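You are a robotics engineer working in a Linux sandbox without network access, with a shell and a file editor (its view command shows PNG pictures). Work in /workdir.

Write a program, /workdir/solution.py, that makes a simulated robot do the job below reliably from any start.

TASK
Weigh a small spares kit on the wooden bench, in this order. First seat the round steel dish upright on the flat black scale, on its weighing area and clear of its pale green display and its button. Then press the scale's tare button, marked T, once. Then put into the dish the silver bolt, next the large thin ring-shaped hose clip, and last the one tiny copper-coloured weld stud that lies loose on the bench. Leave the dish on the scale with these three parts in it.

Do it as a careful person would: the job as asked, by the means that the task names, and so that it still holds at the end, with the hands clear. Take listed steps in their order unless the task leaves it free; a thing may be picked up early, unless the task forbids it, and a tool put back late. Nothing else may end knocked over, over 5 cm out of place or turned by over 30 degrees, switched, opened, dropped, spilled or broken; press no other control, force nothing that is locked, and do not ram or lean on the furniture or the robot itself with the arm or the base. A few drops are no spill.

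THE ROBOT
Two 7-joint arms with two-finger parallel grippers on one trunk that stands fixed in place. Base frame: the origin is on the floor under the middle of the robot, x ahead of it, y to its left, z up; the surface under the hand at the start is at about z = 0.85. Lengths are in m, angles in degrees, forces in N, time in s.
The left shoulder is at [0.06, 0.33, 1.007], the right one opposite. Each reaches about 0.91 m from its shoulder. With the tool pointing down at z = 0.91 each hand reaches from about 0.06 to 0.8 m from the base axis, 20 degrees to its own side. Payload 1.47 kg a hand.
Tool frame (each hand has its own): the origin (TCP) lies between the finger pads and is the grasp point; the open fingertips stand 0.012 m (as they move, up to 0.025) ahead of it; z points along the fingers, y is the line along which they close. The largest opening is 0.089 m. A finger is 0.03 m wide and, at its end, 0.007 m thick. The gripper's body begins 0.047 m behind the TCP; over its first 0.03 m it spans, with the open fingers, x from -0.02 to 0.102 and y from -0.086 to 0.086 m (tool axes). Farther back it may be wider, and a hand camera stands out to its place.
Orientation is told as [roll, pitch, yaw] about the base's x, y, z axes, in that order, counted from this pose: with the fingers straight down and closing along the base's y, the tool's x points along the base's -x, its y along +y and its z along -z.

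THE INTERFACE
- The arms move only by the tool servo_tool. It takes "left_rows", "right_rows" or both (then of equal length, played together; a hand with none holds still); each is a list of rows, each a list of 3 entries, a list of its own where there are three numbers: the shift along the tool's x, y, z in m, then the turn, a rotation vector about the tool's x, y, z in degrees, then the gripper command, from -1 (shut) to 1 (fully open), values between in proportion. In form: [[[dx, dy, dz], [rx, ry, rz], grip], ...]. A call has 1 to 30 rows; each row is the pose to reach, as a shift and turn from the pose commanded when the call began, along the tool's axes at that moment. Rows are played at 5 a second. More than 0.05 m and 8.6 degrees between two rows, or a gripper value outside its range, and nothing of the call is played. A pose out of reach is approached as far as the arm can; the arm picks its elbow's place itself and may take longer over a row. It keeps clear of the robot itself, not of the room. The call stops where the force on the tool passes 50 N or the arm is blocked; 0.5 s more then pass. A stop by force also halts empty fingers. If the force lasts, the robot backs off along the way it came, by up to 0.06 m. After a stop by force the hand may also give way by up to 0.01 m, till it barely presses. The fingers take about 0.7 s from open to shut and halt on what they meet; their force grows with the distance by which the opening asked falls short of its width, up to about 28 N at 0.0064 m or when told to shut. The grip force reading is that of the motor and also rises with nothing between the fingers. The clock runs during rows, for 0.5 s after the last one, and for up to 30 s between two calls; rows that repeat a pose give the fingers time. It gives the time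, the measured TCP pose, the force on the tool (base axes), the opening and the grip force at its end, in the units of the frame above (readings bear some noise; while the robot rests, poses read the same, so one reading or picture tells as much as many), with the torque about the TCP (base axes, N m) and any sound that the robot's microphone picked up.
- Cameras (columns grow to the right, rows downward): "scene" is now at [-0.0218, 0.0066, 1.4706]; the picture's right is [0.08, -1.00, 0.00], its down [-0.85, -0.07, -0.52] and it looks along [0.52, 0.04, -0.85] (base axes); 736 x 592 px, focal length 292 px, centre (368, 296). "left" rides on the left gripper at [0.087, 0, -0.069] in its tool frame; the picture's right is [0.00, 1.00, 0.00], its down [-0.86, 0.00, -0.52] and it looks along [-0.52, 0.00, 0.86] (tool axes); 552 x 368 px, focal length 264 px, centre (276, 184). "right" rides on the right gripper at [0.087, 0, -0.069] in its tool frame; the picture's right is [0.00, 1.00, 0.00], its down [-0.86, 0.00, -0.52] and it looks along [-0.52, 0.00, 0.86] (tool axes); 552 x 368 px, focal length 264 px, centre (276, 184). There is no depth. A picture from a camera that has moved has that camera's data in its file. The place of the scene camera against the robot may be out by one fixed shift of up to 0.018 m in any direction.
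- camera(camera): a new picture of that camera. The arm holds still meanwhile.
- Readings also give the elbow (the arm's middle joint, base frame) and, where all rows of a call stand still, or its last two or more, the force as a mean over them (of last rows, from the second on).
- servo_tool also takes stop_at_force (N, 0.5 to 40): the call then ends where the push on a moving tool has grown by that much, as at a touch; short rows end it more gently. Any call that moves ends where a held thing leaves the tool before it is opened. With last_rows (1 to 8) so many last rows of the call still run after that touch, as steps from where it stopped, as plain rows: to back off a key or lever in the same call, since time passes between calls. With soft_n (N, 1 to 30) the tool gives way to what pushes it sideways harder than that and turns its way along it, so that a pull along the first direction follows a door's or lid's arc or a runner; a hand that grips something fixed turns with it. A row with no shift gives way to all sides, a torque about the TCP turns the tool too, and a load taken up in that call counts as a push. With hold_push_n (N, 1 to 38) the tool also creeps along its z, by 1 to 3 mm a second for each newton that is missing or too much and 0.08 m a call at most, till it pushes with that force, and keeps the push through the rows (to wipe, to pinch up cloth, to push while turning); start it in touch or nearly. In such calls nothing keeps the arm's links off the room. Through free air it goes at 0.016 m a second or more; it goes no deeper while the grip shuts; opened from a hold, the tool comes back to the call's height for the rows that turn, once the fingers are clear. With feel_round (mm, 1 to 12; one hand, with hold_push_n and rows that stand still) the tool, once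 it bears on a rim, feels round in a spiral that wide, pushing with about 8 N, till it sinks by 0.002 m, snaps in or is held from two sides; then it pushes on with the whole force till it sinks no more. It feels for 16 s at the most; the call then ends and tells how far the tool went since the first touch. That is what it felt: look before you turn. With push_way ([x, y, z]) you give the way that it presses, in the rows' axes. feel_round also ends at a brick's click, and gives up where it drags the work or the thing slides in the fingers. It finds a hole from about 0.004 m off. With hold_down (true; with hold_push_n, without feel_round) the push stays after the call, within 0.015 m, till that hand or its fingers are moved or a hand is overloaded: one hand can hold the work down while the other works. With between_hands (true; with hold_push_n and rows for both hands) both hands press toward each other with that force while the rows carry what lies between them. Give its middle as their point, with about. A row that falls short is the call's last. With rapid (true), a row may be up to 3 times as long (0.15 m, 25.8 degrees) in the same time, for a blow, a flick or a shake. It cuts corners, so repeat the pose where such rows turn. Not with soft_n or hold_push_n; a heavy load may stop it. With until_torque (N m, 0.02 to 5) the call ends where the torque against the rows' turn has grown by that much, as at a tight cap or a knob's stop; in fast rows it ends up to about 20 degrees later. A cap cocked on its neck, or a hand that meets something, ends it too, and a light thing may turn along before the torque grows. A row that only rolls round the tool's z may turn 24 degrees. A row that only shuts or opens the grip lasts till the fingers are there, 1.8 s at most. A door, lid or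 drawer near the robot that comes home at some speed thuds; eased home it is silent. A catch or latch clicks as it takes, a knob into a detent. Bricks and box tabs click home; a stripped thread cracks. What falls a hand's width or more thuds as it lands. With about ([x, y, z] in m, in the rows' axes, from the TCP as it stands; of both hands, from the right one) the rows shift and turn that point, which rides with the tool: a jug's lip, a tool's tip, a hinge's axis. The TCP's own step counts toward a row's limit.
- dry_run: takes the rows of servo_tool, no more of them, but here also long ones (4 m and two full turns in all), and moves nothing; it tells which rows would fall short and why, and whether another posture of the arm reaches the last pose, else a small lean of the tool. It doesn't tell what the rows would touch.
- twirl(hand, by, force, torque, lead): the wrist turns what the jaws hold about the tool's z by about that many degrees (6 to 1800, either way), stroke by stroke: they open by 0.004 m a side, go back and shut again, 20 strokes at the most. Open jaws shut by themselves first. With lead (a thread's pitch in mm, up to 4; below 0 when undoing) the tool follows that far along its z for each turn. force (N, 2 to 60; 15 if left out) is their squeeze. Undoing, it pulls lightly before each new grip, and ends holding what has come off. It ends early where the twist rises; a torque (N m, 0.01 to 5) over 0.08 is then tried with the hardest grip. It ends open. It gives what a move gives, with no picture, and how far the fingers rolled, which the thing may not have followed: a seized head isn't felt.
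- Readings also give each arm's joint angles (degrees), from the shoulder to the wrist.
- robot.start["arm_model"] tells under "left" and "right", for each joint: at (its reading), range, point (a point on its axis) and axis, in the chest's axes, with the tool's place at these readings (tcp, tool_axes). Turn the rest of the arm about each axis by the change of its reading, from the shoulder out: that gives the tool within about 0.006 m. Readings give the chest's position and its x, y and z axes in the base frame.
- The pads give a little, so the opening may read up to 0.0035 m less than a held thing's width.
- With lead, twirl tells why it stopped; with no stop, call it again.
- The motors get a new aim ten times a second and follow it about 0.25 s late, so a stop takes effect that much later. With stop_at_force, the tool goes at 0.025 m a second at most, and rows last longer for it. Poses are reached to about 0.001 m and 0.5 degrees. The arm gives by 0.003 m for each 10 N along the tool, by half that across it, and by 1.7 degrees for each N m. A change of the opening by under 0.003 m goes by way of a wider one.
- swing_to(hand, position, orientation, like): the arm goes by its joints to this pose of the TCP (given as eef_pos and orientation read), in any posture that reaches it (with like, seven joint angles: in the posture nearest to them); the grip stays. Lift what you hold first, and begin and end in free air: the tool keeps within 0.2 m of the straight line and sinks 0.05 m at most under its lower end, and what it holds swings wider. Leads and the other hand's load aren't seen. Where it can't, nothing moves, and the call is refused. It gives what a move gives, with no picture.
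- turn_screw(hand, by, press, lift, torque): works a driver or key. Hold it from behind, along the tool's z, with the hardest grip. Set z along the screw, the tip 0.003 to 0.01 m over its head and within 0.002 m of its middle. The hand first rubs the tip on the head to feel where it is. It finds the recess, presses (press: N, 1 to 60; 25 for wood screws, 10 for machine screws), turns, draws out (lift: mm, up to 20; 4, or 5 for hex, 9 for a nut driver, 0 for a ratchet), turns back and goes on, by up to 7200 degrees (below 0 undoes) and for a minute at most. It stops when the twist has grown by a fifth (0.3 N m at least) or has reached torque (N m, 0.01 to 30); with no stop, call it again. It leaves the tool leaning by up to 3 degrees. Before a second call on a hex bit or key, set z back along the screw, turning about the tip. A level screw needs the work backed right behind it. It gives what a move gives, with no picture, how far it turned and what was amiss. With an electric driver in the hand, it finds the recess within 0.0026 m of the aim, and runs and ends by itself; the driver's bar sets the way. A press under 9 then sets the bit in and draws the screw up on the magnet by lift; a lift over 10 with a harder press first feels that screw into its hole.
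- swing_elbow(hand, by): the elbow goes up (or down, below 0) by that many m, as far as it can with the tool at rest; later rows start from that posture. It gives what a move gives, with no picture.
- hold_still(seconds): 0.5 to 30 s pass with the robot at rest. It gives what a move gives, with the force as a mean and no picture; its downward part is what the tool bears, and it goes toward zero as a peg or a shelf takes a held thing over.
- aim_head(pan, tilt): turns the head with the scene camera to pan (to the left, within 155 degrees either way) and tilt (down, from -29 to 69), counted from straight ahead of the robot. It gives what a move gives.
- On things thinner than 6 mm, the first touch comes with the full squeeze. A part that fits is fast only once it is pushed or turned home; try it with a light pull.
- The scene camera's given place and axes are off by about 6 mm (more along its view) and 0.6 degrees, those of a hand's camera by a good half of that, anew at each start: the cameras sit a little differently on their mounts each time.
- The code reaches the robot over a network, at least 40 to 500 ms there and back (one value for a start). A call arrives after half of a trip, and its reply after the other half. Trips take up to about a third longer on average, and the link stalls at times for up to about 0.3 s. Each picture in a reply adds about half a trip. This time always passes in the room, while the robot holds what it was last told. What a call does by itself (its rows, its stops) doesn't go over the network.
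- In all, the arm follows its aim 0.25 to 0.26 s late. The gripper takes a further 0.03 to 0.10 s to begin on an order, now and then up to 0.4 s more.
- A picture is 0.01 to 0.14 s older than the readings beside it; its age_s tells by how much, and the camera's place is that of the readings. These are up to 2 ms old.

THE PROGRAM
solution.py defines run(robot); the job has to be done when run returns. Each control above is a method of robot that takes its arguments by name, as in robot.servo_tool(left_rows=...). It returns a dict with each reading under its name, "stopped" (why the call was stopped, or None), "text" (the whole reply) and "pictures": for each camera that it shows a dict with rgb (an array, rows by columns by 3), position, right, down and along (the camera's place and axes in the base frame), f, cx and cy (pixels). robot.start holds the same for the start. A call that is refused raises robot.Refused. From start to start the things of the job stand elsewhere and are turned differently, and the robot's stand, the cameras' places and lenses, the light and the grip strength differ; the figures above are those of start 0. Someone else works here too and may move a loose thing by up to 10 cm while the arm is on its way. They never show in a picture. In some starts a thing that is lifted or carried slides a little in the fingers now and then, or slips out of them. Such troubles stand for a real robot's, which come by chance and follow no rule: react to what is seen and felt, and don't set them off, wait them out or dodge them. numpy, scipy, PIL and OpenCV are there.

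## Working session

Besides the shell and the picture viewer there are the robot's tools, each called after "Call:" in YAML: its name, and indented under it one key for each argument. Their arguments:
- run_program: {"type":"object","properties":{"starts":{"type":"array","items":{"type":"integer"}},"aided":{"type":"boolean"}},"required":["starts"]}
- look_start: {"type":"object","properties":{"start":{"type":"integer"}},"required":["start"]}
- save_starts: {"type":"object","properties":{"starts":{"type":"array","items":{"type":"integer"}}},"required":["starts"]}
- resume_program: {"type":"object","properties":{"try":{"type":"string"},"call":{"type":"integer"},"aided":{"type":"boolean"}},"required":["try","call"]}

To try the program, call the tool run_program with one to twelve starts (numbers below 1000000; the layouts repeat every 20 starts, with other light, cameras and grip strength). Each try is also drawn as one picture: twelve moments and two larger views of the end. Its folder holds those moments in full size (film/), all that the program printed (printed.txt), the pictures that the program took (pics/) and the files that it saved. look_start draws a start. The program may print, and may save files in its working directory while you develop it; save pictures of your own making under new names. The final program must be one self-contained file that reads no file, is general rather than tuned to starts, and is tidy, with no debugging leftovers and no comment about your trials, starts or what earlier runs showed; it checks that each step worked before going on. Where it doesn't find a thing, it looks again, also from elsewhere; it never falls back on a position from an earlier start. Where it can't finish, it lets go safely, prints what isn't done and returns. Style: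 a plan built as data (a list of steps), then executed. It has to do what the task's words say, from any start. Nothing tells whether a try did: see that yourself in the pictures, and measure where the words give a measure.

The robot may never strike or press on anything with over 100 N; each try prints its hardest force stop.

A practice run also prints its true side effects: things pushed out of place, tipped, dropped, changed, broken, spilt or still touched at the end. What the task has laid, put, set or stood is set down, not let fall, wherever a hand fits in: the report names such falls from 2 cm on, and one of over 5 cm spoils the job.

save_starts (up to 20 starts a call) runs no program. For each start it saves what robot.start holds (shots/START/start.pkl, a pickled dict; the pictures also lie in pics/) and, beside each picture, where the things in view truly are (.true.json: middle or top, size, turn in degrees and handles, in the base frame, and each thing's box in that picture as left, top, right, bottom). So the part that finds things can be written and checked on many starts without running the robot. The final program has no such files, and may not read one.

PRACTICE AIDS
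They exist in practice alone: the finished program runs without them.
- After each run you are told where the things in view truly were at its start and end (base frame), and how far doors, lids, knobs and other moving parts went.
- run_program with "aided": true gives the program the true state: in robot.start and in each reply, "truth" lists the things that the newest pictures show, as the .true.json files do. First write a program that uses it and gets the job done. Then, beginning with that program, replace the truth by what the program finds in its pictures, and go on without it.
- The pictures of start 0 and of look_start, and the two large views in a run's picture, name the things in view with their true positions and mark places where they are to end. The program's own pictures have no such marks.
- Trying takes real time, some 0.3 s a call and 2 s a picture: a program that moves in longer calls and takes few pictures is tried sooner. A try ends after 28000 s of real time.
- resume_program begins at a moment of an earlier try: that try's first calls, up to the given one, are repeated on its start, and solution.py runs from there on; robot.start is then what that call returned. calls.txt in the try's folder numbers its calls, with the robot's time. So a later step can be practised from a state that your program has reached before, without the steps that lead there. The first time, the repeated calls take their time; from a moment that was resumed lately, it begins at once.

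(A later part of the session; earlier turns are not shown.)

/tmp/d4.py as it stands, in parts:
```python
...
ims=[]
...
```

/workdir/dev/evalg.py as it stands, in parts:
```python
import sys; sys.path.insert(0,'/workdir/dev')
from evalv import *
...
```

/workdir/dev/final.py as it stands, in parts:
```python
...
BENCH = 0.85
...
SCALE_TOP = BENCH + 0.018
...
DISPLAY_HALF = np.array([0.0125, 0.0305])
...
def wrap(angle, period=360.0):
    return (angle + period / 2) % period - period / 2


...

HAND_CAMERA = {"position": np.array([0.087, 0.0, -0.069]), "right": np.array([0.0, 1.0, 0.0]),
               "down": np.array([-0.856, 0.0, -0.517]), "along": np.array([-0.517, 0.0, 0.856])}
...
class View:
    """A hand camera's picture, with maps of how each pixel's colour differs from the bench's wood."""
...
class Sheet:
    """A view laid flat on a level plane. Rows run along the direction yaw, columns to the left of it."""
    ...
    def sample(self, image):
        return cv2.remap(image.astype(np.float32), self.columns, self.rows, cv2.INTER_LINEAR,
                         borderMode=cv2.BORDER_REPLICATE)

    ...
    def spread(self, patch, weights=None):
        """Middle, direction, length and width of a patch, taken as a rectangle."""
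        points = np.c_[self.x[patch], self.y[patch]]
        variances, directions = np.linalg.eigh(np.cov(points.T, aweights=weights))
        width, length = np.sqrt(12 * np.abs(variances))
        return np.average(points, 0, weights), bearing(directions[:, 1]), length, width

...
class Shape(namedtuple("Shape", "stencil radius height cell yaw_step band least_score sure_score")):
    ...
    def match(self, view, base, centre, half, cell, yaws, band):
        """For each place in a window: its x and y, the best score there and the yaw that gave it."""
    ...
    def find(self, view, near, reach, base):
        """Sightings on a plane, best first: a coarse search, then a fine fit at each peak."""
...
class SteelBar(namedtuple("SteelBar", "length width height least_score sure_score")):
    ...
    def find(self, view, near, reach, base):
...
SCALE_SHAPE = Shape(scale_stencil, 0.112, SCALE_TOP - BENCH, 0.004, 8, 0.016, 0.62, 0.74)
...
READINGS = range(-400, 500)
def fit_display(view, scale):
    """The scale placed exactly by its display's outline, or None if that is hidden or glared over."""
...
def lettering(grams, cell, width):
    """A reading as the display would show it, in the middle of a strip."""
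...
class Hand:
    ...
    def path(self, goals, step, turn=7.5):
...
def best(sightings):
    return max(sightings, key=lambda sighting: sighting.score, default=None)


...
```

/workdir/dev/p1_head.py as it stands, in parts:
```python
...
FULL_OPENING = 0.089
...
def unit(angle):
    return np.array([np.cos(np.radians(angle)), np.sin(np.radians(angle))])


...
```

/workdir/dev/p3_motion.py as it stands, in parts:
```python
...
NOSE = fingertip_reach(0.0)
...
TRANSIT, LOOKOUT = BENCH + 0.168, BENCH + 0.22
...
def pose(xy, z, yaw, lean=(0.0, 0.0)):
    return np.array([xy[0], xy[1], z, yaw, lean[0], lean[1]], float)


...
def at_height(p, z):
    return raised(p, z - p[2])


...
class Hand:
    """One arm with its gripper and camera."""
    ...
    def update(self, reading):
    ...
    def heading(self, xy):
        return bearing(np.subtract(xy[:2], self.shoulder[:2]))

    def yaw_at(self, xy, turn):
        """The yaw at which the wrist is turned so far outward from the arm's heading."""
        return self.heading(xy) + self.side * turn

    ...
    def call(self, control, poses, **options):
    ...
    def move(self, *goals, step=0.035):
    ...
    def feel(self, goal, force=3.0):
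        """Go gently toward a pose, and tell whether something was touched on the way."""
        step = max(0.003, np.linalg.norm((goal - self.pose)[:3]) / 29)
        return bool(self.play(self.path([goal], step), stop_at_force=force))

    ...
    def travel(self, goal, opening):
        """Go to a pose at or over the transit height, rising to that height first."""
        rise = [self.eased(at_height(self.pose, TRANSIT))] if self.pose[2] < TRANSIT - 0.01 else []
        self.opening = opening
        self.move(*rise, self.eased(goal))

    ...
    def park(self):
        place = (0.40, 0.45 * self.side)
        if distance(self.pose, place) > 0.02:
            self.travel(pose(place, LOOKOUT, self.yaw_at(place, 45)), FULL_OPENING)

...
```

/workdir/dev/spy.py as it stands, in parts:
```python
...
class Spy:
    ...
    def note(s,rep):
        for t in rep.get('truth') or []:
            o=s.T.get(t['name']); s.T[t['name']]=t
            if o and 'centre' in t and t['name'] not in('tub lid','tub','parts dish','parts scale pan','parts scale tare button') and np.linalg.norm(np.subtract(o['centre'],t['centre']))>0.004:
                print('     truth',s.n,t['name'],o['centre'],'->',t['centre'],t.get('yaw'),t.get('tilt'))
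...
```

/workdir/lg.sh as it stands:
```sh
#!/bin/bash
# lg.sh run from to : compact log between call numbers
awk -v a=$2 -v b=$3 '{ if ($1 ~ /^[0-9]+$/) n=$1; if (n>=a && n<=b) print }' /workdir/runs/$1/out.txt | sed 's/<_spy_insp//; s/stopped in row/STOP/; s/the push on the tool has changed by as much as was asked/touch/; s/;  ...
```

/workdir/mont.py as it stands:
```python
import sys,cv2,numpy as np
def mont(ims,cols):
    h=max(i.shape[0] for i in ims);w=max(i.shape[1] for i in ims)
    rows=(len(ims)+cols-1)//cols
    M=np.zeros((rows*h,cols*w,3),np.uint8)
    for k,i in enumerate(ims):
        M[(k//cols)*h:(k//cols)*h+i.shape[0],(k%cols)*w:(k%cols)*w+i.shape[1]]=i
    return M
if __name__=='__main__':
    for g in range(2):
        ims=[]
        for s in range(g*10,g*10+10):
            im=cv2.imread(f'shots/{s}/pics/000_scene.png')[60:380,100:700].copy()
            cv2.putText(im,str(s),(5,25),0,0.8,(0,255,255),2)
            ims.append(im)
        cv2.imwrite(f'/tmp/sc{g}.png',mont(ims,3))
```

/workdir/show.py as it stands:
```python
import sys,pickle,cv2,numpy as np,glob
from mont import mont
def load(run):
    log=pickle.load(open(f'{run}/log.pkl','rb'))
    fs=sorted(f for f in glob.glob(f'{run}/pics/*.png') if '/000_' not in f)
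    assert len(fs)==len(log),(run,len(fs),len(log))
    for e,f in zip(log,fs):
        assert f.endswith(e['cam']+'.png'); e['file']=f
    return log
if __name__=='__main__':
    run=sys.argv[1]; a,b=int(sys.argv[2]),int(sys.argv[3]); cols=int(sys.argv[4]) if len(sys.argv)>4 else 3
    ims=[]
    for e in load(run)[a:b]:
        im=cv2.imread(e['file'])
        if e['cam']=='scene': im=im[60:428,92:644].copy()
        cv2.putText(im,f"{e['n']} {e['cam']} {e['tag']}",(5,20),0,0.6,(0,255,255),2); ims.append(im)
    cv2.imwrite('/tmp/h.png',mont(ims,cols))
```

```bash
cd /workdir; ./lg.sh 015_start23 0 48 260; echo; ./lg.sh 015_start146 0 40 220
```

```text
1 1.9 left feel<come_in<survey [0.4494, 0.6401, 1.1155] [0, 0, 0] w 0.0888 gf 0.0 F [0.4, -0.3, -0.2] [-30, 5, -9, 86, 1, 89, 141] STOP 6 (left hand): the force on the tool changed by as much as was asked; the commanded pose now lies on the row's line, as far 
2 3.0 left move<come_in<survey [0.4642, 0.6518, 1.1153] [0, 0, 0] w 0.0888 gf 0.0 F [-0.1, -0.5, 0.5] [-30, 9, -10, 82, 2, 89, 140]
3 6.1 right move<travel<look_at [0.3257, 0.1699, 1.0952] [0, 0, 26] w 0.0888 gf 0.0 F [0.2, 0.0, -0.3] [89, 23, -38, 70, 14, 91, -152]
4 pic 0 right look_at<survey
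5 8.9 right move<travel<look_at [0.3161, -0.1753, 1.0945] [0, 0, -6] w 0.0888 gf 0.0 F [-1.6, 0.2, 0.4] [82, -44, -32, 126, -22, 94, -117]
6 pic 1 right look_at<survey
     find scale 0.32 [([0.558, -0.062], 0, 0.84, 0.85)]
     find scale 0.32 [([0.562, -0.073], 1, 0.75, 0.85)]
7 12.4 right move<travel<look_at:scale [0.5417, -0.0583, 1.0407] [0, 0, -7] w 0.0888 gf 0.0 F [1.3, 0.0, -1.1] [77, 26, -61, 85, 22, 83, -158]
8 pic 2 right look_at<close_looks<locate:scale
     find scale 0.14 [([0.569, -0.072], 0, 0.84, 0.85)]
9 14.0 right move<travel<look_at [0.5772, -0.07, 1.0399] [0, 0, -9] w 0.0888 gf 0.0 F [0.4, -1.2, -0.1] [68, 32, -60, 77, 27, 86, -160]
10 pic 3 right look_at<inspect_scale
     find scale 0.03 [([0.569, -0.071], -1, 0.88, 0.85)]
     SCALE [ 0.5692 -0.0685] -0.2 0 g offset inf None
     find dish 0.32 []
     find dish 0.32 []
11 18.9 right move<travel<look_at:dish [0.323, 0.1706, 1.0948] [0, 0, 26] w 0.0888 gf 0.0 F [0.5, -0.8, 0.1] [99, 26, -52, 71, 20, 92, -155]
12 pic 4 right look_at<leads<locate:dish
     find dish 0.32 []
13 21.9 right move<travel<look_at:dish [0.3215, -0.1746, 1.0967] [0, 0, -6] w 0.0888 gf 0.1 F [-1.2, 0.0, -0.1] [92, -48, -37, 124, -27, 97, -112]
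14 pic 5 right look_at<leads<locate:dish
     find dish 0.32 []
15 24.3 right move<travel<look_at:dish [0.4618, -0.35, 1.0923] [0, 0, -39] w 0.0888 gf 0.1 F [0.1, -0.1, 1.1] [84, -43, -58, 108, -35, 96, -111]
16 pic 6 right look_at<leads<locate:dish
     find dish 0.32 []
17 26.7 right move<travel<look_at:dish [0.5216, -0.1151, 1.0948] [0, 0, -11] w 0.0888 gf 0.0 F [0.3, 0.0, -0.6] [139, -30, -91, 86, -30, 93, -122]
18 pic 7 right look_at<leads<locate:dish
     find dish 0.32 [([0.635, 0.119], 0, 0.8, 0.85), ([0.635, -0.075], 0, 0.57, 0.868)]
19 30.0 right move<travel<look_at:dish [0.598, 0.0764, 1.0487] [10, -12, 0] w 0.0888 gf 0.1 F [-0.3, 0.2, 0.5] [175, -58, -91, 66, -67, 88, -117] right hand out of reach, approached as far as the arm can: row 7 (row 7: joint 1 at its end (1 is at the shoulder)
20 pic 8 right look_at<close_looks<locate:dish
     find dish 0.14 [([0.635, 0.125], 0, 0.93, 0.85)]
22 33.2 right move<travel<seat_dish [0.5657, 0.0668, 1.0414] [21, 0, -50] w 0.0356 gf 0.1 F [0.4, 0.5, -0.3] [161, -54, -88, 87, -65, 75, -59]
23 39.8 right feel<descend<seat_dish [0.5654, 0.0681, 0.9413] [21, 0, -50] w 0.0356 gf 0.1 F [0.4, 0.0, 0.2] [160, -59, -95, 96, -72, 65, -54]
24 pic 9 right look_again<seat_dish:dish
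     find dish 0.02 [([0.632, 0.119], 0, 0.73, 0.85)]
25 41.1 right move<seat_dish [0.5643, 0.0623, 0.9325] [21, 0, -50] w 0.0356 gf 0.0 F [-0.8, -1.1, 0.3] [159, -59, -95, 98, -72, 65, -54]
26 44.5 right feel<descend<seat_dish [0.5767, 0.0722, 0.8951] [21, 0, -50] w 0.0356 gf 0.1 F [-0.2, 0.0, 0.6] [162, -62, -100, 96, -76, 61, -53]
     truth 27 steel parts dish [0.63, 0.125, 0.871] -> [0.633, 0.121, 0.872] 10.0 1
27 45.7 right grip<seat_dish [0.5765, 0.0727, 0.8951] [21, 0, -50] w 0.0054 gf 27.2 F [-0.3, 0.6, 0.0] [162, -62, -100, 96, -76, 61, -53]
     truth 28 steel parts dish [0.633, 0.121, 0.872] -> [0.632, 0.119, 0.914] 10.0 1
28 47.3 right move<seat_dish [0.5755, 0.0719, 0.9379] [21, 0, -50] w 0.0054 gf 27.4 F [0.8, -1.0, -3.5] [162, -59, -96, 94, -72, 65, -55]
     truth 29 steel parts dish [0.632, 0.119, 0.914] -> [0.674, -0.066, 0.916] 10.0 1
29 50.0 right move<seat_dish [0.6177, -0.1141, 0.9393] [21, 0, -50] w 0.0054 gf 27.5 F [-0.8, -0.8, -3.3] [132, -63, -88, 106, -70, 64, -70]
     truth 30 steel parts dish [0.674, -0.066, 0.916] -> [0.673, -0.068, 0.89] 10.0 1
30 52.8 right feel<seat_dish [0.6168, -0.1156, 0.9132] [21, 0, -50] w 0.0054 gf 27.9 F [-0.2, -0.3, -2.9] [132, -64, -90, 108, -72, 62, -69] STOP 11 (right hand): the force on the tool changed by as much as was asked; the commanded pose now lies on the row's l
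31 53.8 right grip<let_go<seat_dish [0.6169, -0.1156, 0.9133] [21, 0, -50] w 0.0148 gf 0.2 F [0.4, 0.0, 0.7] [132, -64, -90, 108, -72, 62, -69]
32 55.0 right move<let_go<seat_dish [0.6034, -0.1285, 0.9618] [21, 0, -50] w 0.0148 gf 0.0 F [-1.2, -0.5, -1.1] [127, -61, -84, 109, -67, 66, -71]
33 57.6 right move<travel<look_at [0.5595, -0.0358, 1.0413] [0, 0, -6] w 0.0888 gf 0.0 F [0.2, 0.4, 0.4] [162, -54, -88, 74, -55, 101, -115]
34 pic 10 right look_at<inspect_scale
     find scale 0.03 [([0.569, -0.07], 0, 0.87, 0.85)]
     SCALE [ 0.5684 -0.0678] -0.1 300 g offset 0.0027 0.89
Done: seat the dish on the scale; the scale reads 300 g
35 61.5 right move<travel<press_tare [0.568, -0.1217, 1.0438] [0, 0, -13] w 0.0 gf 22.5 F [0.4, 0.4, 0.1] [146, -54, -82, 83, -55, 100, -112]
36 63.6 right move<press_tare [0.569, -0.1236, 0.9545] [0, 0, -12] w 0.0 gf 22.8 F [0.2, 0.8, 0.1] [142, -60, -86, 95, -60, 91, -110]
37 67.7 right feel<descend<press_tare [0.5689, -0.1234, 0.9042] [0, 0, -13] w 0.0 gf 23.0 F [0.9, 0.0, -0.1] [142, -62, -90, 99, -63, 86, -108]
38 71.0 right press_tare [0.5662, -0.1225, 0.9248] [0, 0, -13] w 0.0 gf 22.0 F [0.0, 0.4, -0.3] [142, -62, -88, 98, -62, 88, -108] a touch in row 9; it went on from row 10 heard: click
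39 72.8 right move<travel<look_at [0.5706, -0.1049, 1.0388] [0, 0, -12] w 0.0888 gf 0.0 F [0.2, -0.5, 0.4] [150, -54, -85, 81, -54, 100, -113]
40 pic 11 right look_at<inspect_scale
     find scale 0.03 [([0.569, -0.073], -1, 0.81, 0.85)]
     SCALE [ 0.5692 -0.0696] -1.0 0 g offset 0.0024 0.79
Done: press the tare button; the scale reads 0 g
     find bolt 0.32 [([0.475, 0.147], 76, 0.86, 0.85)]
     find bolt 0.32 []
     find bolt 0.32 []
     find bolt 0.32 [([0.484, 0.138], 78, 0.39, 0.85)]
41 78.0 right move<travel<look_at:bolt [0.4925, 0.0645, 1.0411] [0, 0, 6] w 0.0888 gf 0.1 F [0.0, 0.3, 0.2] [175, -52, -92, 72, -53, 99, -116] right hand out of reach, approached as far as the arm can: row 6 (row 6: joint 1 at its end (1 is at the shoulder); s
42 pic 12 right look_at<close_looks<locate:bolt
     find bolt 0.14 [([0.482, 0.145], 78, 0.98, 0.85)]
43 DRY right hand would fall short: row 1, 2, 3, 4, 5 (row 1: joint 1 at its end (1 is at the shoulder); short by 0.04 m and 52.0 degrees; another posture of the arm reaches the last pose)
44 DRY right hand would fall short: row 1, 2, 3, 4, 5 (row 1: joint 1 at its end (1 is at the shoulder); short by 0.037 m and 52.0 degrees; another posture of the arm reaches the last pose)
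45 DRY right hand would fall short: row 1, 2, 3, 4, 5 (row 1: joint 1 at its end (1 is at the shoulder); short by 0.044 m and 52.0 degrees; another posture of the arm reaches the last pose)
46 DRY right hand would fall short: row 1, 2, 3, 4, 5 (row 1: joint 1 at its end (1 is at the shoulder); short by 0.04 m and 52.0 degrees; another posture of the arm reaches the last pose)
47 DRY right hand would fall short: row 1, 2, 3, 4, 5 (row 1: joint 1 at its end (1 is at the shoulder); short by 0.037 m and 52.0 degrees; another posture of the arm reaches the last pose)
48 DRY right hand would fall short: row 1, 2, 3, 4, 5 (row 1: joint 1 at its end (1 is at the shoulder); short by 0.044 m and 52.0 degrees; another posture of the arm reaches the last pose)

1 6.4 left feel<come_in<survey [0.1903, 0.4429, 1.0717] [0, 0, 0] w 0.0889 gf 0.1 F [0.5, -0.8, -0.7] [-44, -61, 2, 143, 1, 98, 137]
2 8.8 right move<travel<park [0.401, -0.4505, 1.0925] [0, 0, -65] w 0.089 gf 0.1 F [0.3, 0.8, 0.1] [41, -34, -43, 117, -23, 90, -112]
3 13.4 left move<travel<look_at [0.2438, 0.3332, 1.0803] [0, 0, -147] w 0.0889 gf 0.1 F [0.2, -0.8, 0.3] [16, -59, -8, 141, -7, 98, 44]
4 17.9 left move<travel<look_at [0.2995, 0.2219, 1.0895] [0, 0, 66] w 0.0889 gf 0.0 F [-0.8, -0.5, -0.7] [72, -50, -27, 131, -21, 96, -63]
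5 20.1 left move<travel<look_at [0.3206, 0.1778, 1.0957] [0, 0, 7] w 0.0889 gf 0.0 F [-1.1, 0.2, 0.1] [94, -50, -38, 124, -28, 98, -110]
6 pic 0 left look_at<survey
7 23.2 left move<travel<look_at [0.3179, -0.1717, 1.0943] [0, 0, -26] w 0.0889 gf 0.1 F [-0.2, -0.1, -0.7] [103, 29, -60, 71, 25, 93, -158]
8 pic 1 left look_at<survey
     find scale 0.32 []
     find scale 0.32 []
9 26.4 left move<travel<look_at:scale [0.3244, 0.179, 1.0961] [0, 0, 7] w 0.0889 gf 0.0 F [-0.4, -0.8, 0.1] [96, -51, -39, 124, -30, 99, -108]
10 pic 2 left look_at<leads<locate:scale
     find scale 0.32 [([0.609, -0.101], 6, 0.63, 0.85)]
11 29.3 left move<travel<park:scale [0.4019, 0.4466, 1.0928] [0, 0, 65] w 0.0889 gf 0.1 F [0.3, -0.7, -0.1] [70, -56, -51, 114, -42, 105, -92]
12 32.4 right move<travel<look_at:scale [0.5886, -0.0957, 1.0444] [0, 0, -12] w 0.089 gf 0.0 F [1.0, -0.1, 0.0] [55, 25, -42, 77, 16, 84, -154]
13 pic 3 right look_at<close_looks<locate:scale
     find scale 0.14 [([0.614, -0.095], 0, 0.85, 0.85)]
14 33.9 right move<travel<look_at [0.6238, -0.0891, 1.0438] [0, 0, -13] w 0.089 gf 0.0 F [0.3, 0.8, 1.1] [47, 34, -39, 64, 21, 89, -154]
15 pic 4 right look_at<inspect_scale
     find scale 0.03 [([0.612, -0.095], 0, 0.94, 0.85)]
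16 35.4 right move<travel<look_at [0.6043, -0.0621, 1.0423] [0, 0, -10] w 0.089 gf 0.1 F [-0.5, 0.1, 0.7] [51, 32, -38, 67, 19, 87, -154]
17 pic 5 right look_at<inspect_scale
     find scale 0.03 [([0.614, -0.097], 0, 0.96, 0.85)]
18 36.9 right move<travel<look_at [0.6163, -0.1286, 1.042] [0, 0, -16] w 0.089 gf 0.0 F [0.5, -0.1, -0.4] [50, 29, -43, 73, 20, 85, -155]
19 pic 6 right look_at<inspect_scale
     find scale 0.03 [([0.613, -0.09], 0, 0.93, 0.85), ([0.614, -0.12], 2, 0.64, 0.85)]
20 38.8 right move<travel<look_at [0.6233, -0.0894, 1.0399] [0, 0, -13] w 0.089 gf 0.0 F [0.7, 0.6, -0.2] [48, 34, -40, 65, 21, 88, -154]
21 pic 7 right look_at<inspect_scale
     find scale 0.03 [([0.613, -0.096], 0, 0.93, 0.85)]
22 40.1 right move<travel<look_at [0.6043, -0.0614, 1.0421] [0, 0, -10] w 0.089 gf 0.1 F [-0.3, 0.6, 0.3] [51, 33, -38, 66, 20, 88, -154]
23 pic 8 right look_at<inspect_scale
     find scale 0.03 [([0.613, -0.096], 0, 0.95, 0.85)]
24 41.6 right move<travel<look_at [0.6153, -0.1299, 1.0413] [0, 0, -16] w 0.089 gf 0.1 F [-0.1, -0.1, -0.1] [50, 29, -43, 74, 19, 85, -155]
25 pic 9 right look_at<inspect_scale
     find scale 0.03 [([0.613, -0.089], 0, 0.93, 0.85), ([0.613, -0.12], 2, 0.65, 0.85)]
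26 43.4 right move<travel<look_at [0.6226, -0.0901, 1.0427] [0, 0, -13] w 0.089 gf 0.1 F [0.1, 0.0, -0.3] [47, 34, -40, 64, 21, 89, -155]
27 pic 10 right look_at<inspect_scale
     find scale 0.03 [([0.612, -0.095], 0, 0.94, 0.85)]
28 45.0 right move<travel<look_at [0.6025, -0.061, 1.0431] [0, 0, -10] w 0.089 gf 0.0 F [0.4, 0.1, 0.9] [51, 32, -39, 67, 19, 87, -154]
29 pic 11 right look_at<inspect_scale
     find scale 0.03 [([0.613, -0.096], 0, 0.96, 0.85)]
30 46.5 right move<travel<look_at [0.6159, -0.1299, 1.0439] [0, 0, -16] w 0.089 gf 0.1 F [-0.4, 0.3, 0.1] [50, 29, -43, 73, 19, 85, -155]
31 pic 12 right look_at<inspect_scale
     find scale 0.03 [([0.613, -0.095], 0, 0.93, 0.85), ([0.614, -0.12], 2, 0.65, 0.85)]
Stopped, as the scale's display cannot be read. Not done: seat the dish on the scale; press the tare button; put the bolt into the dish; put the hose clip into the dish; put the weld stud into the dish; leave the dish on
32 50.3 right move<travel<park [0.3998, -0.4482, 1.0972] [0, 0, -65] w 0.089 gf 0.1 F [-0.3, 1.1, 0.3] [42, -35, -43, 116, -23, 91, -111]
```

```bash
cd /workdir; python3 show.py runs/015_start146 0 9 3
```

```text
(no output)
```

View /tmp/h.png

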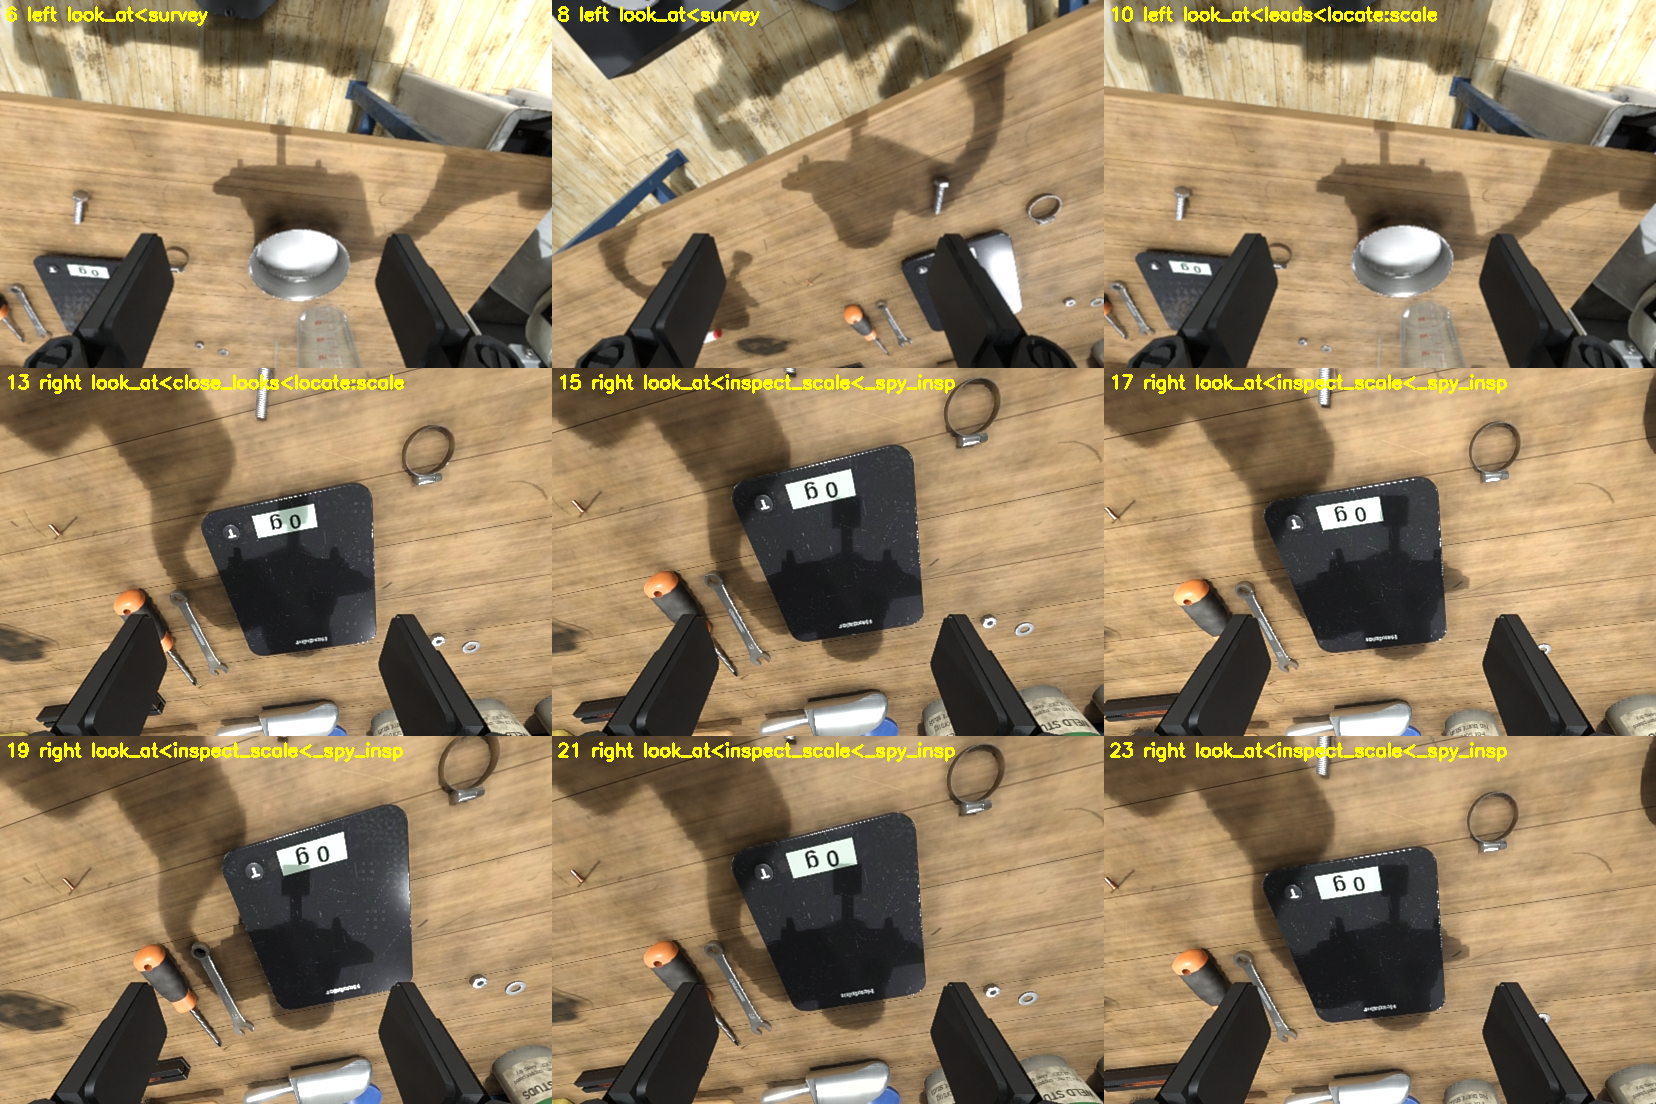

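```bash
cd /workdir; cat > /tmp/d.py <<'E'
import sys; sys.path.insert(0,'/workdir'); sys.path.insert(0,'/workdir/dev')
from final import *
from show import load
log=load('runs/015_start146'); ims=[]
for e in log[4:8]:
    v=View({**e['pic'],'rgb':cv2.imread(e['file'])[...,::-1]},e['width'])
    r=best(SCALE_SHAPE.find(v,(0.613,-0.095),0.03,BENCH))
    sheet = Sheet(v, r.xy, DISPLAY_HALF + 0.009, 0.0003, SCALE_TOP, r.yaw)
    green = sheet.sample(v.rgb[..., 1])
    lit = (green > np.percentile(green, [20, 85]) @ [0.72, 0.28]) & sheet.seen
    lit = cv2.morphologyEx(lit.astype(np.uint8), cv2.MORPH_OPEN, np.ones((3, 3), np.uint8))
    outlines, _ = cv2.findContours(lit, cv2.RETR_EXTERNAL, cv2.CHAIN_APPROX_NONE)
    inside = cv2.fillConvexPoly(np.zeros_like(lit), cv2.convexHull(max(outlines, key=cv2.contourArea)), 1) > 0
    print(sheet.spread(inside), e['pic']['f'], e['pic']['position'])
    s=fit_display(v,r); print(s)
    s=r._replace(xy=sheet.spread(inside)[0])
    sh = Sheet(v, s.xy, DISPLAY_HALF - 0.0012, 0.0005, SCALE_TOP, s.yaw + 180)
    green2 = sh.sample(v.rgb[..., 1]) + 1
    ink = np.pad(1 - green2 / cv2.morphologyEx(green2, cv2.MORPH_CLOSE, np.ones((15, 15), np.uint8)), 3)
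    L=np.array([cv2.matchTemplate(ink, lettering(g, sh.cell, green2.shape[1]), cv2.TM_CCOEFF_NORMED).max() for g in READINGS])
    o=np.argsort(-L)[:3]; print([(READINGS[i],L[i].round(3)) for i in o])
    ims.append(np.vstack([green,lit*255]))
cv2.imwrite('/tmp/h.png',np.hstack(ims))
E
python3 /tmp/d.py
```

```text
(array([ 0.6134996 , -0.09367226]), np.float64(89.90858117270781), np.float64(0.0639961585829562), np.float64(0.02663811581308009)) 263.6 [ 0.538  -0.07    1.1137]
None
[(0, np.float32(0.874)), (8, np.float32(0.837)), (9, np.float32(0.836))]
(array([ 0.61486814, -0.09460701]), np.float64(90.15119585189738), np.float64(0.06397591543499971), np.float64(0.027132121156352537)) 263.6 [ 0.5178 -0.0477  1.1122]
None
[(0, np.float32(0.856)), (9, np.float32(0.829)), (8, np.float32(0.824))]
(array([ 0.61414089, -0.09214964]), np.float64(89.75987396132486), np.float64(0.06414257979676215), np.float64(0.02654387361332711)) 263.6 [ 0.532  -0.1057  1.1125]
None
[(0, np.float32(0.853)), (8, np.float32(0.816)), (9, np.float32(0.816))]
(array([ 0.61393671, -0.09372998]), np.float64(90.2389008314277), np.float64(0.06412532968792171), np.float64(0.026660610564039535)) 263.6 [ 0.538  -0.0698  1.1099]
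None
[(0, np.float32(0.863)), (9, np.float32(0.838)), (8, np.float32(0.835))][ WARN:0@6.988] global loadsave.cpp:1063 imwrite_ Unsupported depth image for selected encoder is fallbacked to CV_8U.
```

```bash
cd /workdir; cat > /tmp/d.py <<'E'
import sys,glob; sys.path.insert(0,'/workdir'); sys.path.insert(0,'/workdir/dev')
from final import *
from show import load
from multiprocessing import Pool
cv2.setNumThreads(1)
def job(run):
    try: log=load(run)
    except Exception as ex: return run,[]
    out=[]
    for e in log:
        if 'inspect_scale' not in e['tag'] or e['cam']=='scene': continue
        t=e['known'].get('parts scale pan')
        if not t: continue
        pan=np.array(t.get('centre',t.get('top'))[:2])
        v=View({**e['pic'],'rgb':cv2.imread(e['file'])[...,::-1]},e['width'])
        r=best(SCALE_SHAPE.find(v,pan-[0.104,0],0.03,BENCH))
        if not r: continue
        sheet = Sheet(v, r.xy, DISPLAY_HALF + 0.009, 0.0003, SCALE_TOP, r.yaw)
        green = sheet.sample(v.rgb[..., 1]); res=[]
        for th in (0.28,0.5):
            lit = (green > np.percentile(green, [20, 85]) @ [1-th, th]) & sheet.seen
            lit = cv2.morphologyEx(lit.astype(np.uint8), cv2.MORPH_OPEN, np.ones((3, 3), np.uint8))
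            outlines, _ = cv2.findContours(lit, cv2.RETR_EXTERNAL, cv2.CHAIN_APPROX_NONE)
            inside = cv2.fillConvexPoly(np.zeros_like(lit), cv2.convexHull(max(outlines, key=cv2.contourArea)), 1) > 0
            xy,yaw,l,w=sheet.spread(inside); res+=[l*1000,w*1000]
            if th==0.28: s=r._replace(xy=xy, yaw=wrap(r.yaw + wrap(yaw + 90 - r.yaw, 180)))
        sh = Sheet(v, s.xy, DISPLAY_HALF - 0.0012, 0.0005, SCALE_TOP, s.yaw + 180)
        green2 = sh.sample(v.rgb[..., 1]) + 1
        ink = np.pad(1 - green2 / cv2.morphologyEx(green2, cv2.MORPH_CLOSE, np.ones((15, 15), np.uint8)), 3)
        L=np.array([cv2.matchTemplate(ink, lettering(g, sh.cell, green2.shape[1]), cv2.TM_CCOEFF_NORMED).max() for g in READINGS])
        o=np.argsort(-L)
        out.append((e['cam'][0],*res,READINGS[o[0]],L[o[0]],L[o[0]]-L[o[1]]))
    return run,out
if __name__=='__main__':
  for run,out in Pool(8).map(job,sorted(glob.glob('runs/009*')+glob.glob('runs/010*')+glob.glob('runs/015*'))):
    for c in 'lr':
        o=np.array([x[1:] for x in out if x[0]==c],float)
        if len(o): print(run[5:],c,len(o),'L %.1f-%.1f W %.1f-%.1f | L %.1f-%.1f W %.1f-%.1f'%tuple(f(o[:,k]) for k in range(4) for f in (np.min,np.max)),sorted(set(o[:,4].astype(int).tolist())),'like %.2f margin %.3f'%(o[:,5].min(),o[:,6].min()))
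E
nproc; time python3 /tmp/d.py
```

```text
2
009_start12 l 7 L 60.3-60.6 W 25.2-25.5 | L 59.6-59.9 W 24.5-24.7 [0, 42, 60, 62, 300] like 0.93 margin 0.026
009_start13 l 7 L 60.8-61.3 W 25.3-25.7 | L 48.5-60.6 W 24.0-25.0 [0, 42, 60, 300] like 0.93 margin 0.025
009_start13 r 1 L 62.5-62.5 W 26.4-26.4 | L 61.6-61.6 W 25.5-25.5 [62] like 0.92 margin 0.015
009_start14 l 7 L 60.3-62.6 W 26.3-27.0 | L 35.6-61.5 W 25.2-25.7 [0, 42, 60, 62, 300] like 0.87 margin 0.016
009_start15 r 7 L 60.9-61.3 W 25.0-25.4 | L 59.6-61.0 W 23.6-24.9 [0, 42, 60, 62, 300] like 0.91 margin 0.017
009_start16 l 2 L 61.4-61.9 W 25.6-26.0 | L 60.9-61.3 W 25.0-25.3 [0, 300] like 0.91 margin 0.036
009_start16 r 6 L 61.0-62.0 W 26.1-26.6 | L 58.9-61.0 W 24.4-25.3 [0, 42, 60, 62] like 0.91 margin 0.021
009_start17 l 4 L 58.6-59.3 W 24.4-24.9 | L 30.7-58.6 W 23.6-24.0 [0, 300] like 0.88 margin 0.037
009_start17 r 6 L 61.6-63.0 W 26.3-26.6 | L 46.6-62.2 W 25.4-25.7 [0, 42, 60, 62, 300] like 0.89 margin 0.018
009_start18 l 2 L 60.8-60.8 W 25.5-25.6 | L 30.9-60.0 W 24.6-24.7 [0] like 0.95 margin 0.057
009_start18 r 5 L 60.2-61.2 W 25.3-25.5 | L 49.6-60.6 W 24.6-24.9 [0, 42, 60, 62, 300] like 0.92 margin 0.022
009_start19 l 7 L 60.0-60.8 W 24.9-25.4 | L 26.5-60.3 W 24.2-24.8 [0, 42, 60, 300] like 0.93 margin 0.019
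009_start19 r 1 L 63.1-63.1 W 26.1-26.1 | L 62.3-62.3 W 25.5-25.5 [62] like 0.88 margin 0.017
010_start20 l 8 L 60.0-62.5 W 26.2-26.6 | L 56.4-61.4 W 25.3-25.4 [0, 42, 300] like 0.91 margin 0.038
010_start20 r 4 L 62.0-62.2 W 26.6-27.0 | L 39.4-61.1 W 25.4-25.7 [42, 60, 62] like 0.90 margin 0.024
010_start21 l 2 L 60.7-61.8 W 25.8-25.8 | L 53.4-61.2 W 25.1-25.2 [0, 300] like 0.93 margin 0.035
010_start21 r 5 L 59.9-61.1 W 25.4-25.6 | L 50.8-60.4 W 24.3-24.9 [0, 42, 60, 62] like 0.92 margin 0.026
010_start22 l 6 L 60.5-60.8 W 24.8-25.2 | L 58.6-60.2 W 23.5-24.7 [0, 42, 60, 300] like 0.93 margin 0.021
010_start22 r 1 L 61.9-61.9 W 25.6-25.6 | L 61.3-61.3 W 25.0-25.0 [62] like 0.92 margin 0.022
010_start24 l 4 L 61.9-63.0 W 26.0-26.2 | L 49.2-62.5 W 25.6-25.7 [0, 42, 300] like 0.86 margin 0.029
010_start24 r 3 L 62.5-63.0 W 26.1-26.2 | L 60.6-62.4 W 25.1-25.6 [0, 60, 62] like 0.87 margin 0.013
010_start25 r 6 L 62.0-62.6 W 26.3-27.0 | L 59.7-61.6 W 24.4-25.9 [0, 42, 60, 62, 300] like 0.90 margin 0.016
010_start27 l 4 L 60.6-60.8 W 25.3-25.4 | L 44.2-47.7 W 24.3-24.9 [0, 300] like 0.91 margin 0.036
010_start27 r 7 L 60.9-61.5 W 25.4-25.9 | L 58.1-60.9 W 23.8-25.2 [0] like 0.92 margin 0.046
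010_start28 l 2 L 59.5-60.3 W 24.8-24.9 | L 52.1-59.8 W 24.4-24.4 [42, 300] like 0.94 margin 0.039
010_start28 r 4 L 60.7-63.2 W 26.6-27.0 | L 47.8-62.1 W 25.2-25.9 [0, 60, 62] like 0.84 margin 0.019
010_start29 l 4 L 61.3-62.6 W 26.2-26.6 | L 40.7-61.5 W 25.5-25.5 [0, 42, 300] like 0.92 margin 0.036
010_start29 r 2 L 59.4-60.3 W 25.0-25.5 | L 45.4-59.2 W 24.5-24.7 [60, 62] like 0.91 margin 0.026
010_start30 l 9 L 61.9-62.8 W 26.0-26.4 | L 59.5-62.2 W 24.3-25.6 [0, 42, 60, 62, 108, 300] like 0.89 margin 0.012
010_start31 l 6 L 57.5-60.7 W 24.4-25.4 | L 55.0-60.2 W 23.8-24.8 [0, 42, 60, 300] like 0.64 margin 0.007
010_start31 r 1 L 61.2-61.2 W 25.2-25.2 | L 60.5-60.5 W 24.6-24.6 [62] like 0.94 margin 0.025
015_start123 r 15 L 60.6-61.9 W 25.9-26.5 | L 57.3-60.8 W 23.8-25.3 [0, 300] like 0.93 margin 0.039
015_start146 r 9 L 63.9-64.1 W 26.5-27.1 | L 63.2-63.4 W 25.9-26.4 [0] like 0.85 margin 0.026
015_start23 r 15 L 59.8-60.2 W 25.2-25.7 | L 58.8-59.3 W 24.1-24.7 [0, 300] like 0.90 margin 0.042
015_start26 r 7 L 60.8-61.5 W 25.2-25.8 | L 59.3-60.9 W 23.7-25.1 [0, 42, 60, 62, 300] like 0.92 margin 0.018
015_start27 l 2 L 60.8-60.8 W 25.3-25.4 | L 46.1-60.3 W 24.8-24.8 [0] like 0.94 margin 0.053
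015_start27 r 6 L 60.6-61.5 W 25.5-25.8 | L 56.5-60.9 W 24.1-25.1 [0, 42, 60, 62, 300] like 0.92 margin 0.021
015_start45 r 6 L 61.1-61.7 W 25.7-26.1 | L 57.5-60.9 W 23.9-25.3 [0, 42, 60, 62, 300] like 0.91 margin 0.016
015_start63 r 9 L 61.1-61.5 W 25.4-25.7 | L 57.2-60.9 W 23.5-25.0 [0, 42, 60, 62, 265, 300] like 0.91 margin 0.014
015_start65 r 6 L 59.2-59.6 W 24.6-25.1 | L 56.4-59.0 W 22.7-24.3 [0, 42, 60, 62, 300] like 0.87 margin 0.019
015_start67 l 2 L 60.2-60.2 W 25.7-25.8 | L 59.2-59.2 W 24.7-24.7 [42, 300] like 0.95 margin 0.043
015_start67 r 6 L 60.5-61.1 W 25.4-25.7 | L 59.4-60.5 W 24.4-25.1 [0, 42, 60, 62] like 0.93 margin 0.020
015_start69 l 6 L 51.1-61.1 W 25.6-25.9 | L 46.0-60.5 W 24.8-25.1 [0, 2, 42, 80, 300] like 0.54 margin 0.005
015_start69 r 3 L 58.7-59.6 W 24.6-24.7 | L 34.1-59.3 W 24.0-24.2 [42, 60, 62] like 0.89 margin 0.019
015_start76 l 1 L 58.8-58.8 W 25.2-25.2 | L 49.2-49.2 W 24.6-24.6 [300] like 0.94 margin 0.038
015_start76 r 7 L 60.0-60.8 W 25.1-25.3 | L 55.7-60.3 W 23.7-24.8 [0, 42, 60, 62] like 0.91 margin 0.017
015_start93 l 5 L 62.1-62.5 W 25.9-26.3 | L 60.6-61.9 W 24.9-25.5 [0, 42, 60, 300] like 0.91 margin 0.022
015_start93 r 1 L 60.6-60.6 W 25.6-25.6 | L 57.1-57.1 W 24.1-24.1 [62] like 0.91 margin 0.019
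real	3m45.459s
user	7m5.574s
sys	0m0.724s
```

```bash
cd /workdir; python3 - <<'E'
import re,glob
for f in sorted(glob.glob('runs/009*/out.txt')+glob.glob('runs/010*/out.txt')+glob.glob('runs/015*/out.txt')):
    J={'left':[],'right':[]}; short=0; dry=0
    for l in open(f):
        m=re.match(r'\d+ [\d.]+ (left|right) .*F \[[^\]]*\] \[([^\]]*)\]',l)
        if m: J[m[1]].append([int(x) for x in m[2].split(',')])
        short+='out of reach' in l; dry+=' DRY ' in l
    import numpy as np
    print(f[5:-8],*[f"{h[0]} J1 {np.min(np.array(j)[:,0])}..{np.max(np.array(j)[:,0])} J3 {np.min(np.array(j)[:,2])}..{np.max(np.array(j)[:,2])} J7 {np.min(np.array(j)[:,6])}..{np.max(np.array(j)[:,6])};" for h,j in J.items() if j],'short',short,'dry',dry)
E
tail -4 runs/015_start23/out.txt | cut -c1-200; python3 - <<'E'
import pickle
s=pickle.load(open('/workdir/shots/23/start.pkl','rb'))
for h in('left','right'):
    print(h); m=s['arm_model'][h]
    print({k:v for k,v in m.items() if k!='joints'} if isinstance(m,dict) else '')
    for j in m['joints']: print(j)
E
```

```text
009_start12 l J1 -15..78 J3 -42..26 J7 -153..-66; r J1 15..15 J3 -26..-26 J7 -124..-124; short 0 dry 0
009_start13 l J1 -38..50 J3 -2..66 J7 -155..2; r J1 30..97 J3 -74..-34 J7 -122..-82; short 0 dry 0
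009_start14 l J1 -51..64 J3 -18..76 J7 -166..2; r J1 16..37 J3 -28..-12 J7 -145..-123; short 0 dry 0
009_start15 l J1 15..53 J3 -27..13 J7 -146..-124; r J1 41..139 J3 -94..-13 J7 -160..-30; short 0 dry 0
009_start16 l J1 8..59 J3 -30..18 J7 -147..-51; r J1 -10..72 J3 -38..13 J7 -150..8; short 0 dry 0
009_start17 l J1 -10..63 J3 -18..23 J7 -147..-45; r J1 -19..67 J3 -35..26 J7 -150..2; short 0 dry 0
009_start18 l J1 18..58 J3 -29..6 J7 -145..-123; r J1 -6..56 J3 -38..13 J7 -155..-22; short 0 dry 0
009_start19 l J1 -15..77 J3 -39..40 J7 -152..22; r J1 -3..30 J3 -36..12 J7 -142..-9; short 0 dry 0
010_start20 l J1 -26..69 J3 -28..44 J7 -146..-28; r J1 -6..38 J3 -34..16 J7 -145..-26; short 0 dry 0
010_start21 l J1 2..59 J3 -17..15 J7 -146..-43; r J1 16..82 J3 -44..-8 J7 -147..-33; short 0 dry 0
010_start22 l J1 -6..73 J3 -52..18 J7 -155..-50; r J1 20..57 J3 -42..-15 J7 -149..-86; short 0 dry 0
010_start23 l J1 -33..-30 J3 -8..-4 J7 48..121; r J1 50..50 J3 -47..-47 J7 -107..-107; short 0 dry 0
010_start24 l J1 13..76 J3 -35..6 J7 -151..-51; r J1 -3..49 J3 -34..10 J7 -145..-99; short 0 dry 0
010_start25 l J1 15..53 J3 -27..13 J7 -141..-124; r J1 41..148 J3 -127..-22 J7 -169..9; short 0 dry 0
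010_start26 l J1 -30..-26 J3 -16..-11 J7 47..111; r J1 40..40 J3 -43..-43 J7 -113..-113; short 0 dry 0
010_start27 l J1 -119..72 J3 -37..125 J7 -164..-20; r J1 19..40 J3 -36..-13 J7 -148..-84; short 0 dry 0
010_start28 l J1 16..84 J3 -58..-2 J7 -156..-41; r J1 -16..43 J3 -28..22 J7 -145..-15; short 0 dry 0
010_start29 l J1 33..95 J3 -75..-23 J7 -158..-61; r J1 16..52 J3 -35..-5 J7 -145..-92; short 0 dry 0
010_start30 l J1 -108..71 J3 -31..138 J7 -151..13; r J1 32..52 J3 -38..-30 J7 -146..-116; short 0 dry 0
010_start31 l J1 -23..71 J3 -34..40 J7 -150..-22; r J1 -24..15 J3 -23..34 J7 -136..12; short 0 dry 0
015_start123 l J1 -27..-27 J3 -13..-13 J7 140..140; r J1 70..176 J3 -104..-33 J7 -160..-53; short 13 dry 144
015_start146 l J1 -44..103 J3 -60..2 J7 -158..137; r J1 41..55 J3 -43..-38 J7 -155..-111; short 0 dry 0
015_start23 l J1 -30..-30 J3 -10..-9 J7 140..141; r J1 68..176 J3 -100..-32 J7 -160..-53; short 13 dry 144
015_start26 l J1 -25..-25 J3 -17..-17 J7 137..138; r J1 18..86 J3 -52..-5 J7 -158..-17; short 0 dry 0
015_start27 l J1 13..82 J3 -66..-2 J7 -155..-4; r J1 19..56 J3 -61..-11 J7 -156..-4; short 0 dry 0
015_start45 l J1 1..46 J3 -16..22 J7 -144..-128; r J1 -38..19 J3 -3..51 J7 -155..12; short 0 dry 0
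015_start63 l J1 -17..-16 J3 -24..-24 J7 139..140; r J1 3..88 J3 -64..3 J7 -159..-8; short 0 dry 0
015_start65 l J1 18..54 J3 -28..11 J7 -141..-123; r J1 -27..31 J3 -14..40 J7 -152..15; short 0 dry 0
015_start67 l J1 -38..157 J3 -143..8 J7 -160..139; r J1 -3..43 J3 -38..10 J7 -148..0; short 0 dry 0
015_start69 l J1 -37..125 J3 -116..-5 J7 -163..139; r J1 28..76 J3 -54..-17 J7 -152..-70; short 0 dry 0
015_start76 l J1 -38..175 J3 -120..-1 J7 -158..141; r J1 -17..90 J3 -52..27 J7 -152..8; short 1 dry 0
015_start93 l J1 -50..49 J3 -2..68 J7 -155..5; r J1 -29..16 J3 -12..11 J7 -145..13; short 0 dry 0
     find scale 0.03 [([0.57, -0.067], -1, 0.83, 0.85)]
     SCALE [ 0.5694 -0.0706] -1.3 0 g offset 0.0024 0.79
Stopped, as 12 tries did not do it. Not done: put the bolt into the dish; put the hose clip into the dish; put the weld stud into the dish; leave the dish on the scale
233 174.3 right move<travel<park [0.3997, -0.4496, 1.092] [0, 0, -64] w 0.0888 gf 0.1 F [-1.0, -0.4, 0.2] [76, -63, -50, 114, -46, 110, -87]
left
{'at': [-30.24, 8.94, -9.39, 81.8, 1.45, 89.38, 140.46], 'range': [[-175.0, 175.0], [-116.0, 118.0], [-175.0, 175.0], [-3.0, 181.0], [-175.0, 175.0], [-95.0, 178.0], [-175.0, 175.0]], 'point': [[0.06, 0.33, 0.0], [0.06, 0.33, 0.0], [0.0993, 0.3529, 0.2894], [0.1392, 0.3861, 0.2814], [0.4053, 0.6031, 0.3551], [0.4053, 0.6031, 0.3551], [0.4639, 0.6515, 0.2581]], 'axis': [[0.0, 0.0, -1.0], [-0.5037, 0.8639, 0.0], [-0.1342, -0.0782, -0.9879], [-0.6361, 0.7712, 0.0253], [-0.7712, -0.6365, 0.0109], [-0.6365, 0.7713, 0.0], [0.0, 0.0, 1.0]], 'slides': [False, False, False, False, False, False, False], 'tcp': [0.4639, 0.6515, 0.1083], 'tool_axes': [[-1.0, 0.0001, 0.0], [0.0001, 1.0, 0.0], [0.0, 0.0, -1.0]]}Traceback (most recent call last):
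  File "<stdin>", line 6, in <module>
KeyError: 'joints'
```

```bash
cd /workdir; cat dev/p1_head.py dev/p2_vision.py dev/p3_motion.py > solution.py; cat >> solution.py <<'E'

def run(robot):
    L=Hand(robot,'left',1); h=Hand(robot,'right',-1)
    def st(tag,r=None):
        r=r or robot.hold_still(seconds=0.5)
        print(tag,r['t'],[round(j) for j in r['right_joint angles']],r['right_elbow'],r['right_eef_pos'],r['stopped'] or '',[l for l in r['text'].split('\n') if not l.startswith(('t:','left_','right_','chest','head','left joints','right joints','taken'))])
    def go(xy,z=LOOKOUT,turn=35):
        yaw=h.yaw_at(xy,turn)
        try: h.travel(pose(np.array(xy)-0.02*unit(yaw),z,yaw),FULL_OPENING)
        except Setback as e: print('SB',e)
        st(str(xy))
    def up():
        try: r=robot.swing_elbow(hand='right',by=0.2); h.update(r); st('  up',r)
        except robot.Refused as e: print('refused',e)
    L.feel(at_height(L.pose,1.07-NOSE)); print(L.pose)
    s=L.pose; r=L.call(robot.servo_tool,L.path([s-np.r_[0.05*unit(L.heading(s)),0,0,0,0]],0.004),stop_at_force=3); L.update(r); print(r['text'][-400:]); L.move(s)
    for xy in [(0.34,0.18),(0.34,-0.18),(0.6,-0.07),(0.34,0.18),(0.34,-0.18),(0.48,-0.36),(0.54,-0.12),(0.635,0.12)]: go(xy)
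    up(); h.park(); st('park'); up(); go((0.635,0.12),TRANSIT); up()
    for xy in [(0.34,0.18),(0.34,-0.18),(0.48,-0.36),(0.54,-0.12),(0.635,0.12),(0.3,-0.44),(0.48,0.15),(0.38,-0.1),(0.5,-0.1)]: go(xy); up()
E
```

```text
(no output)
```

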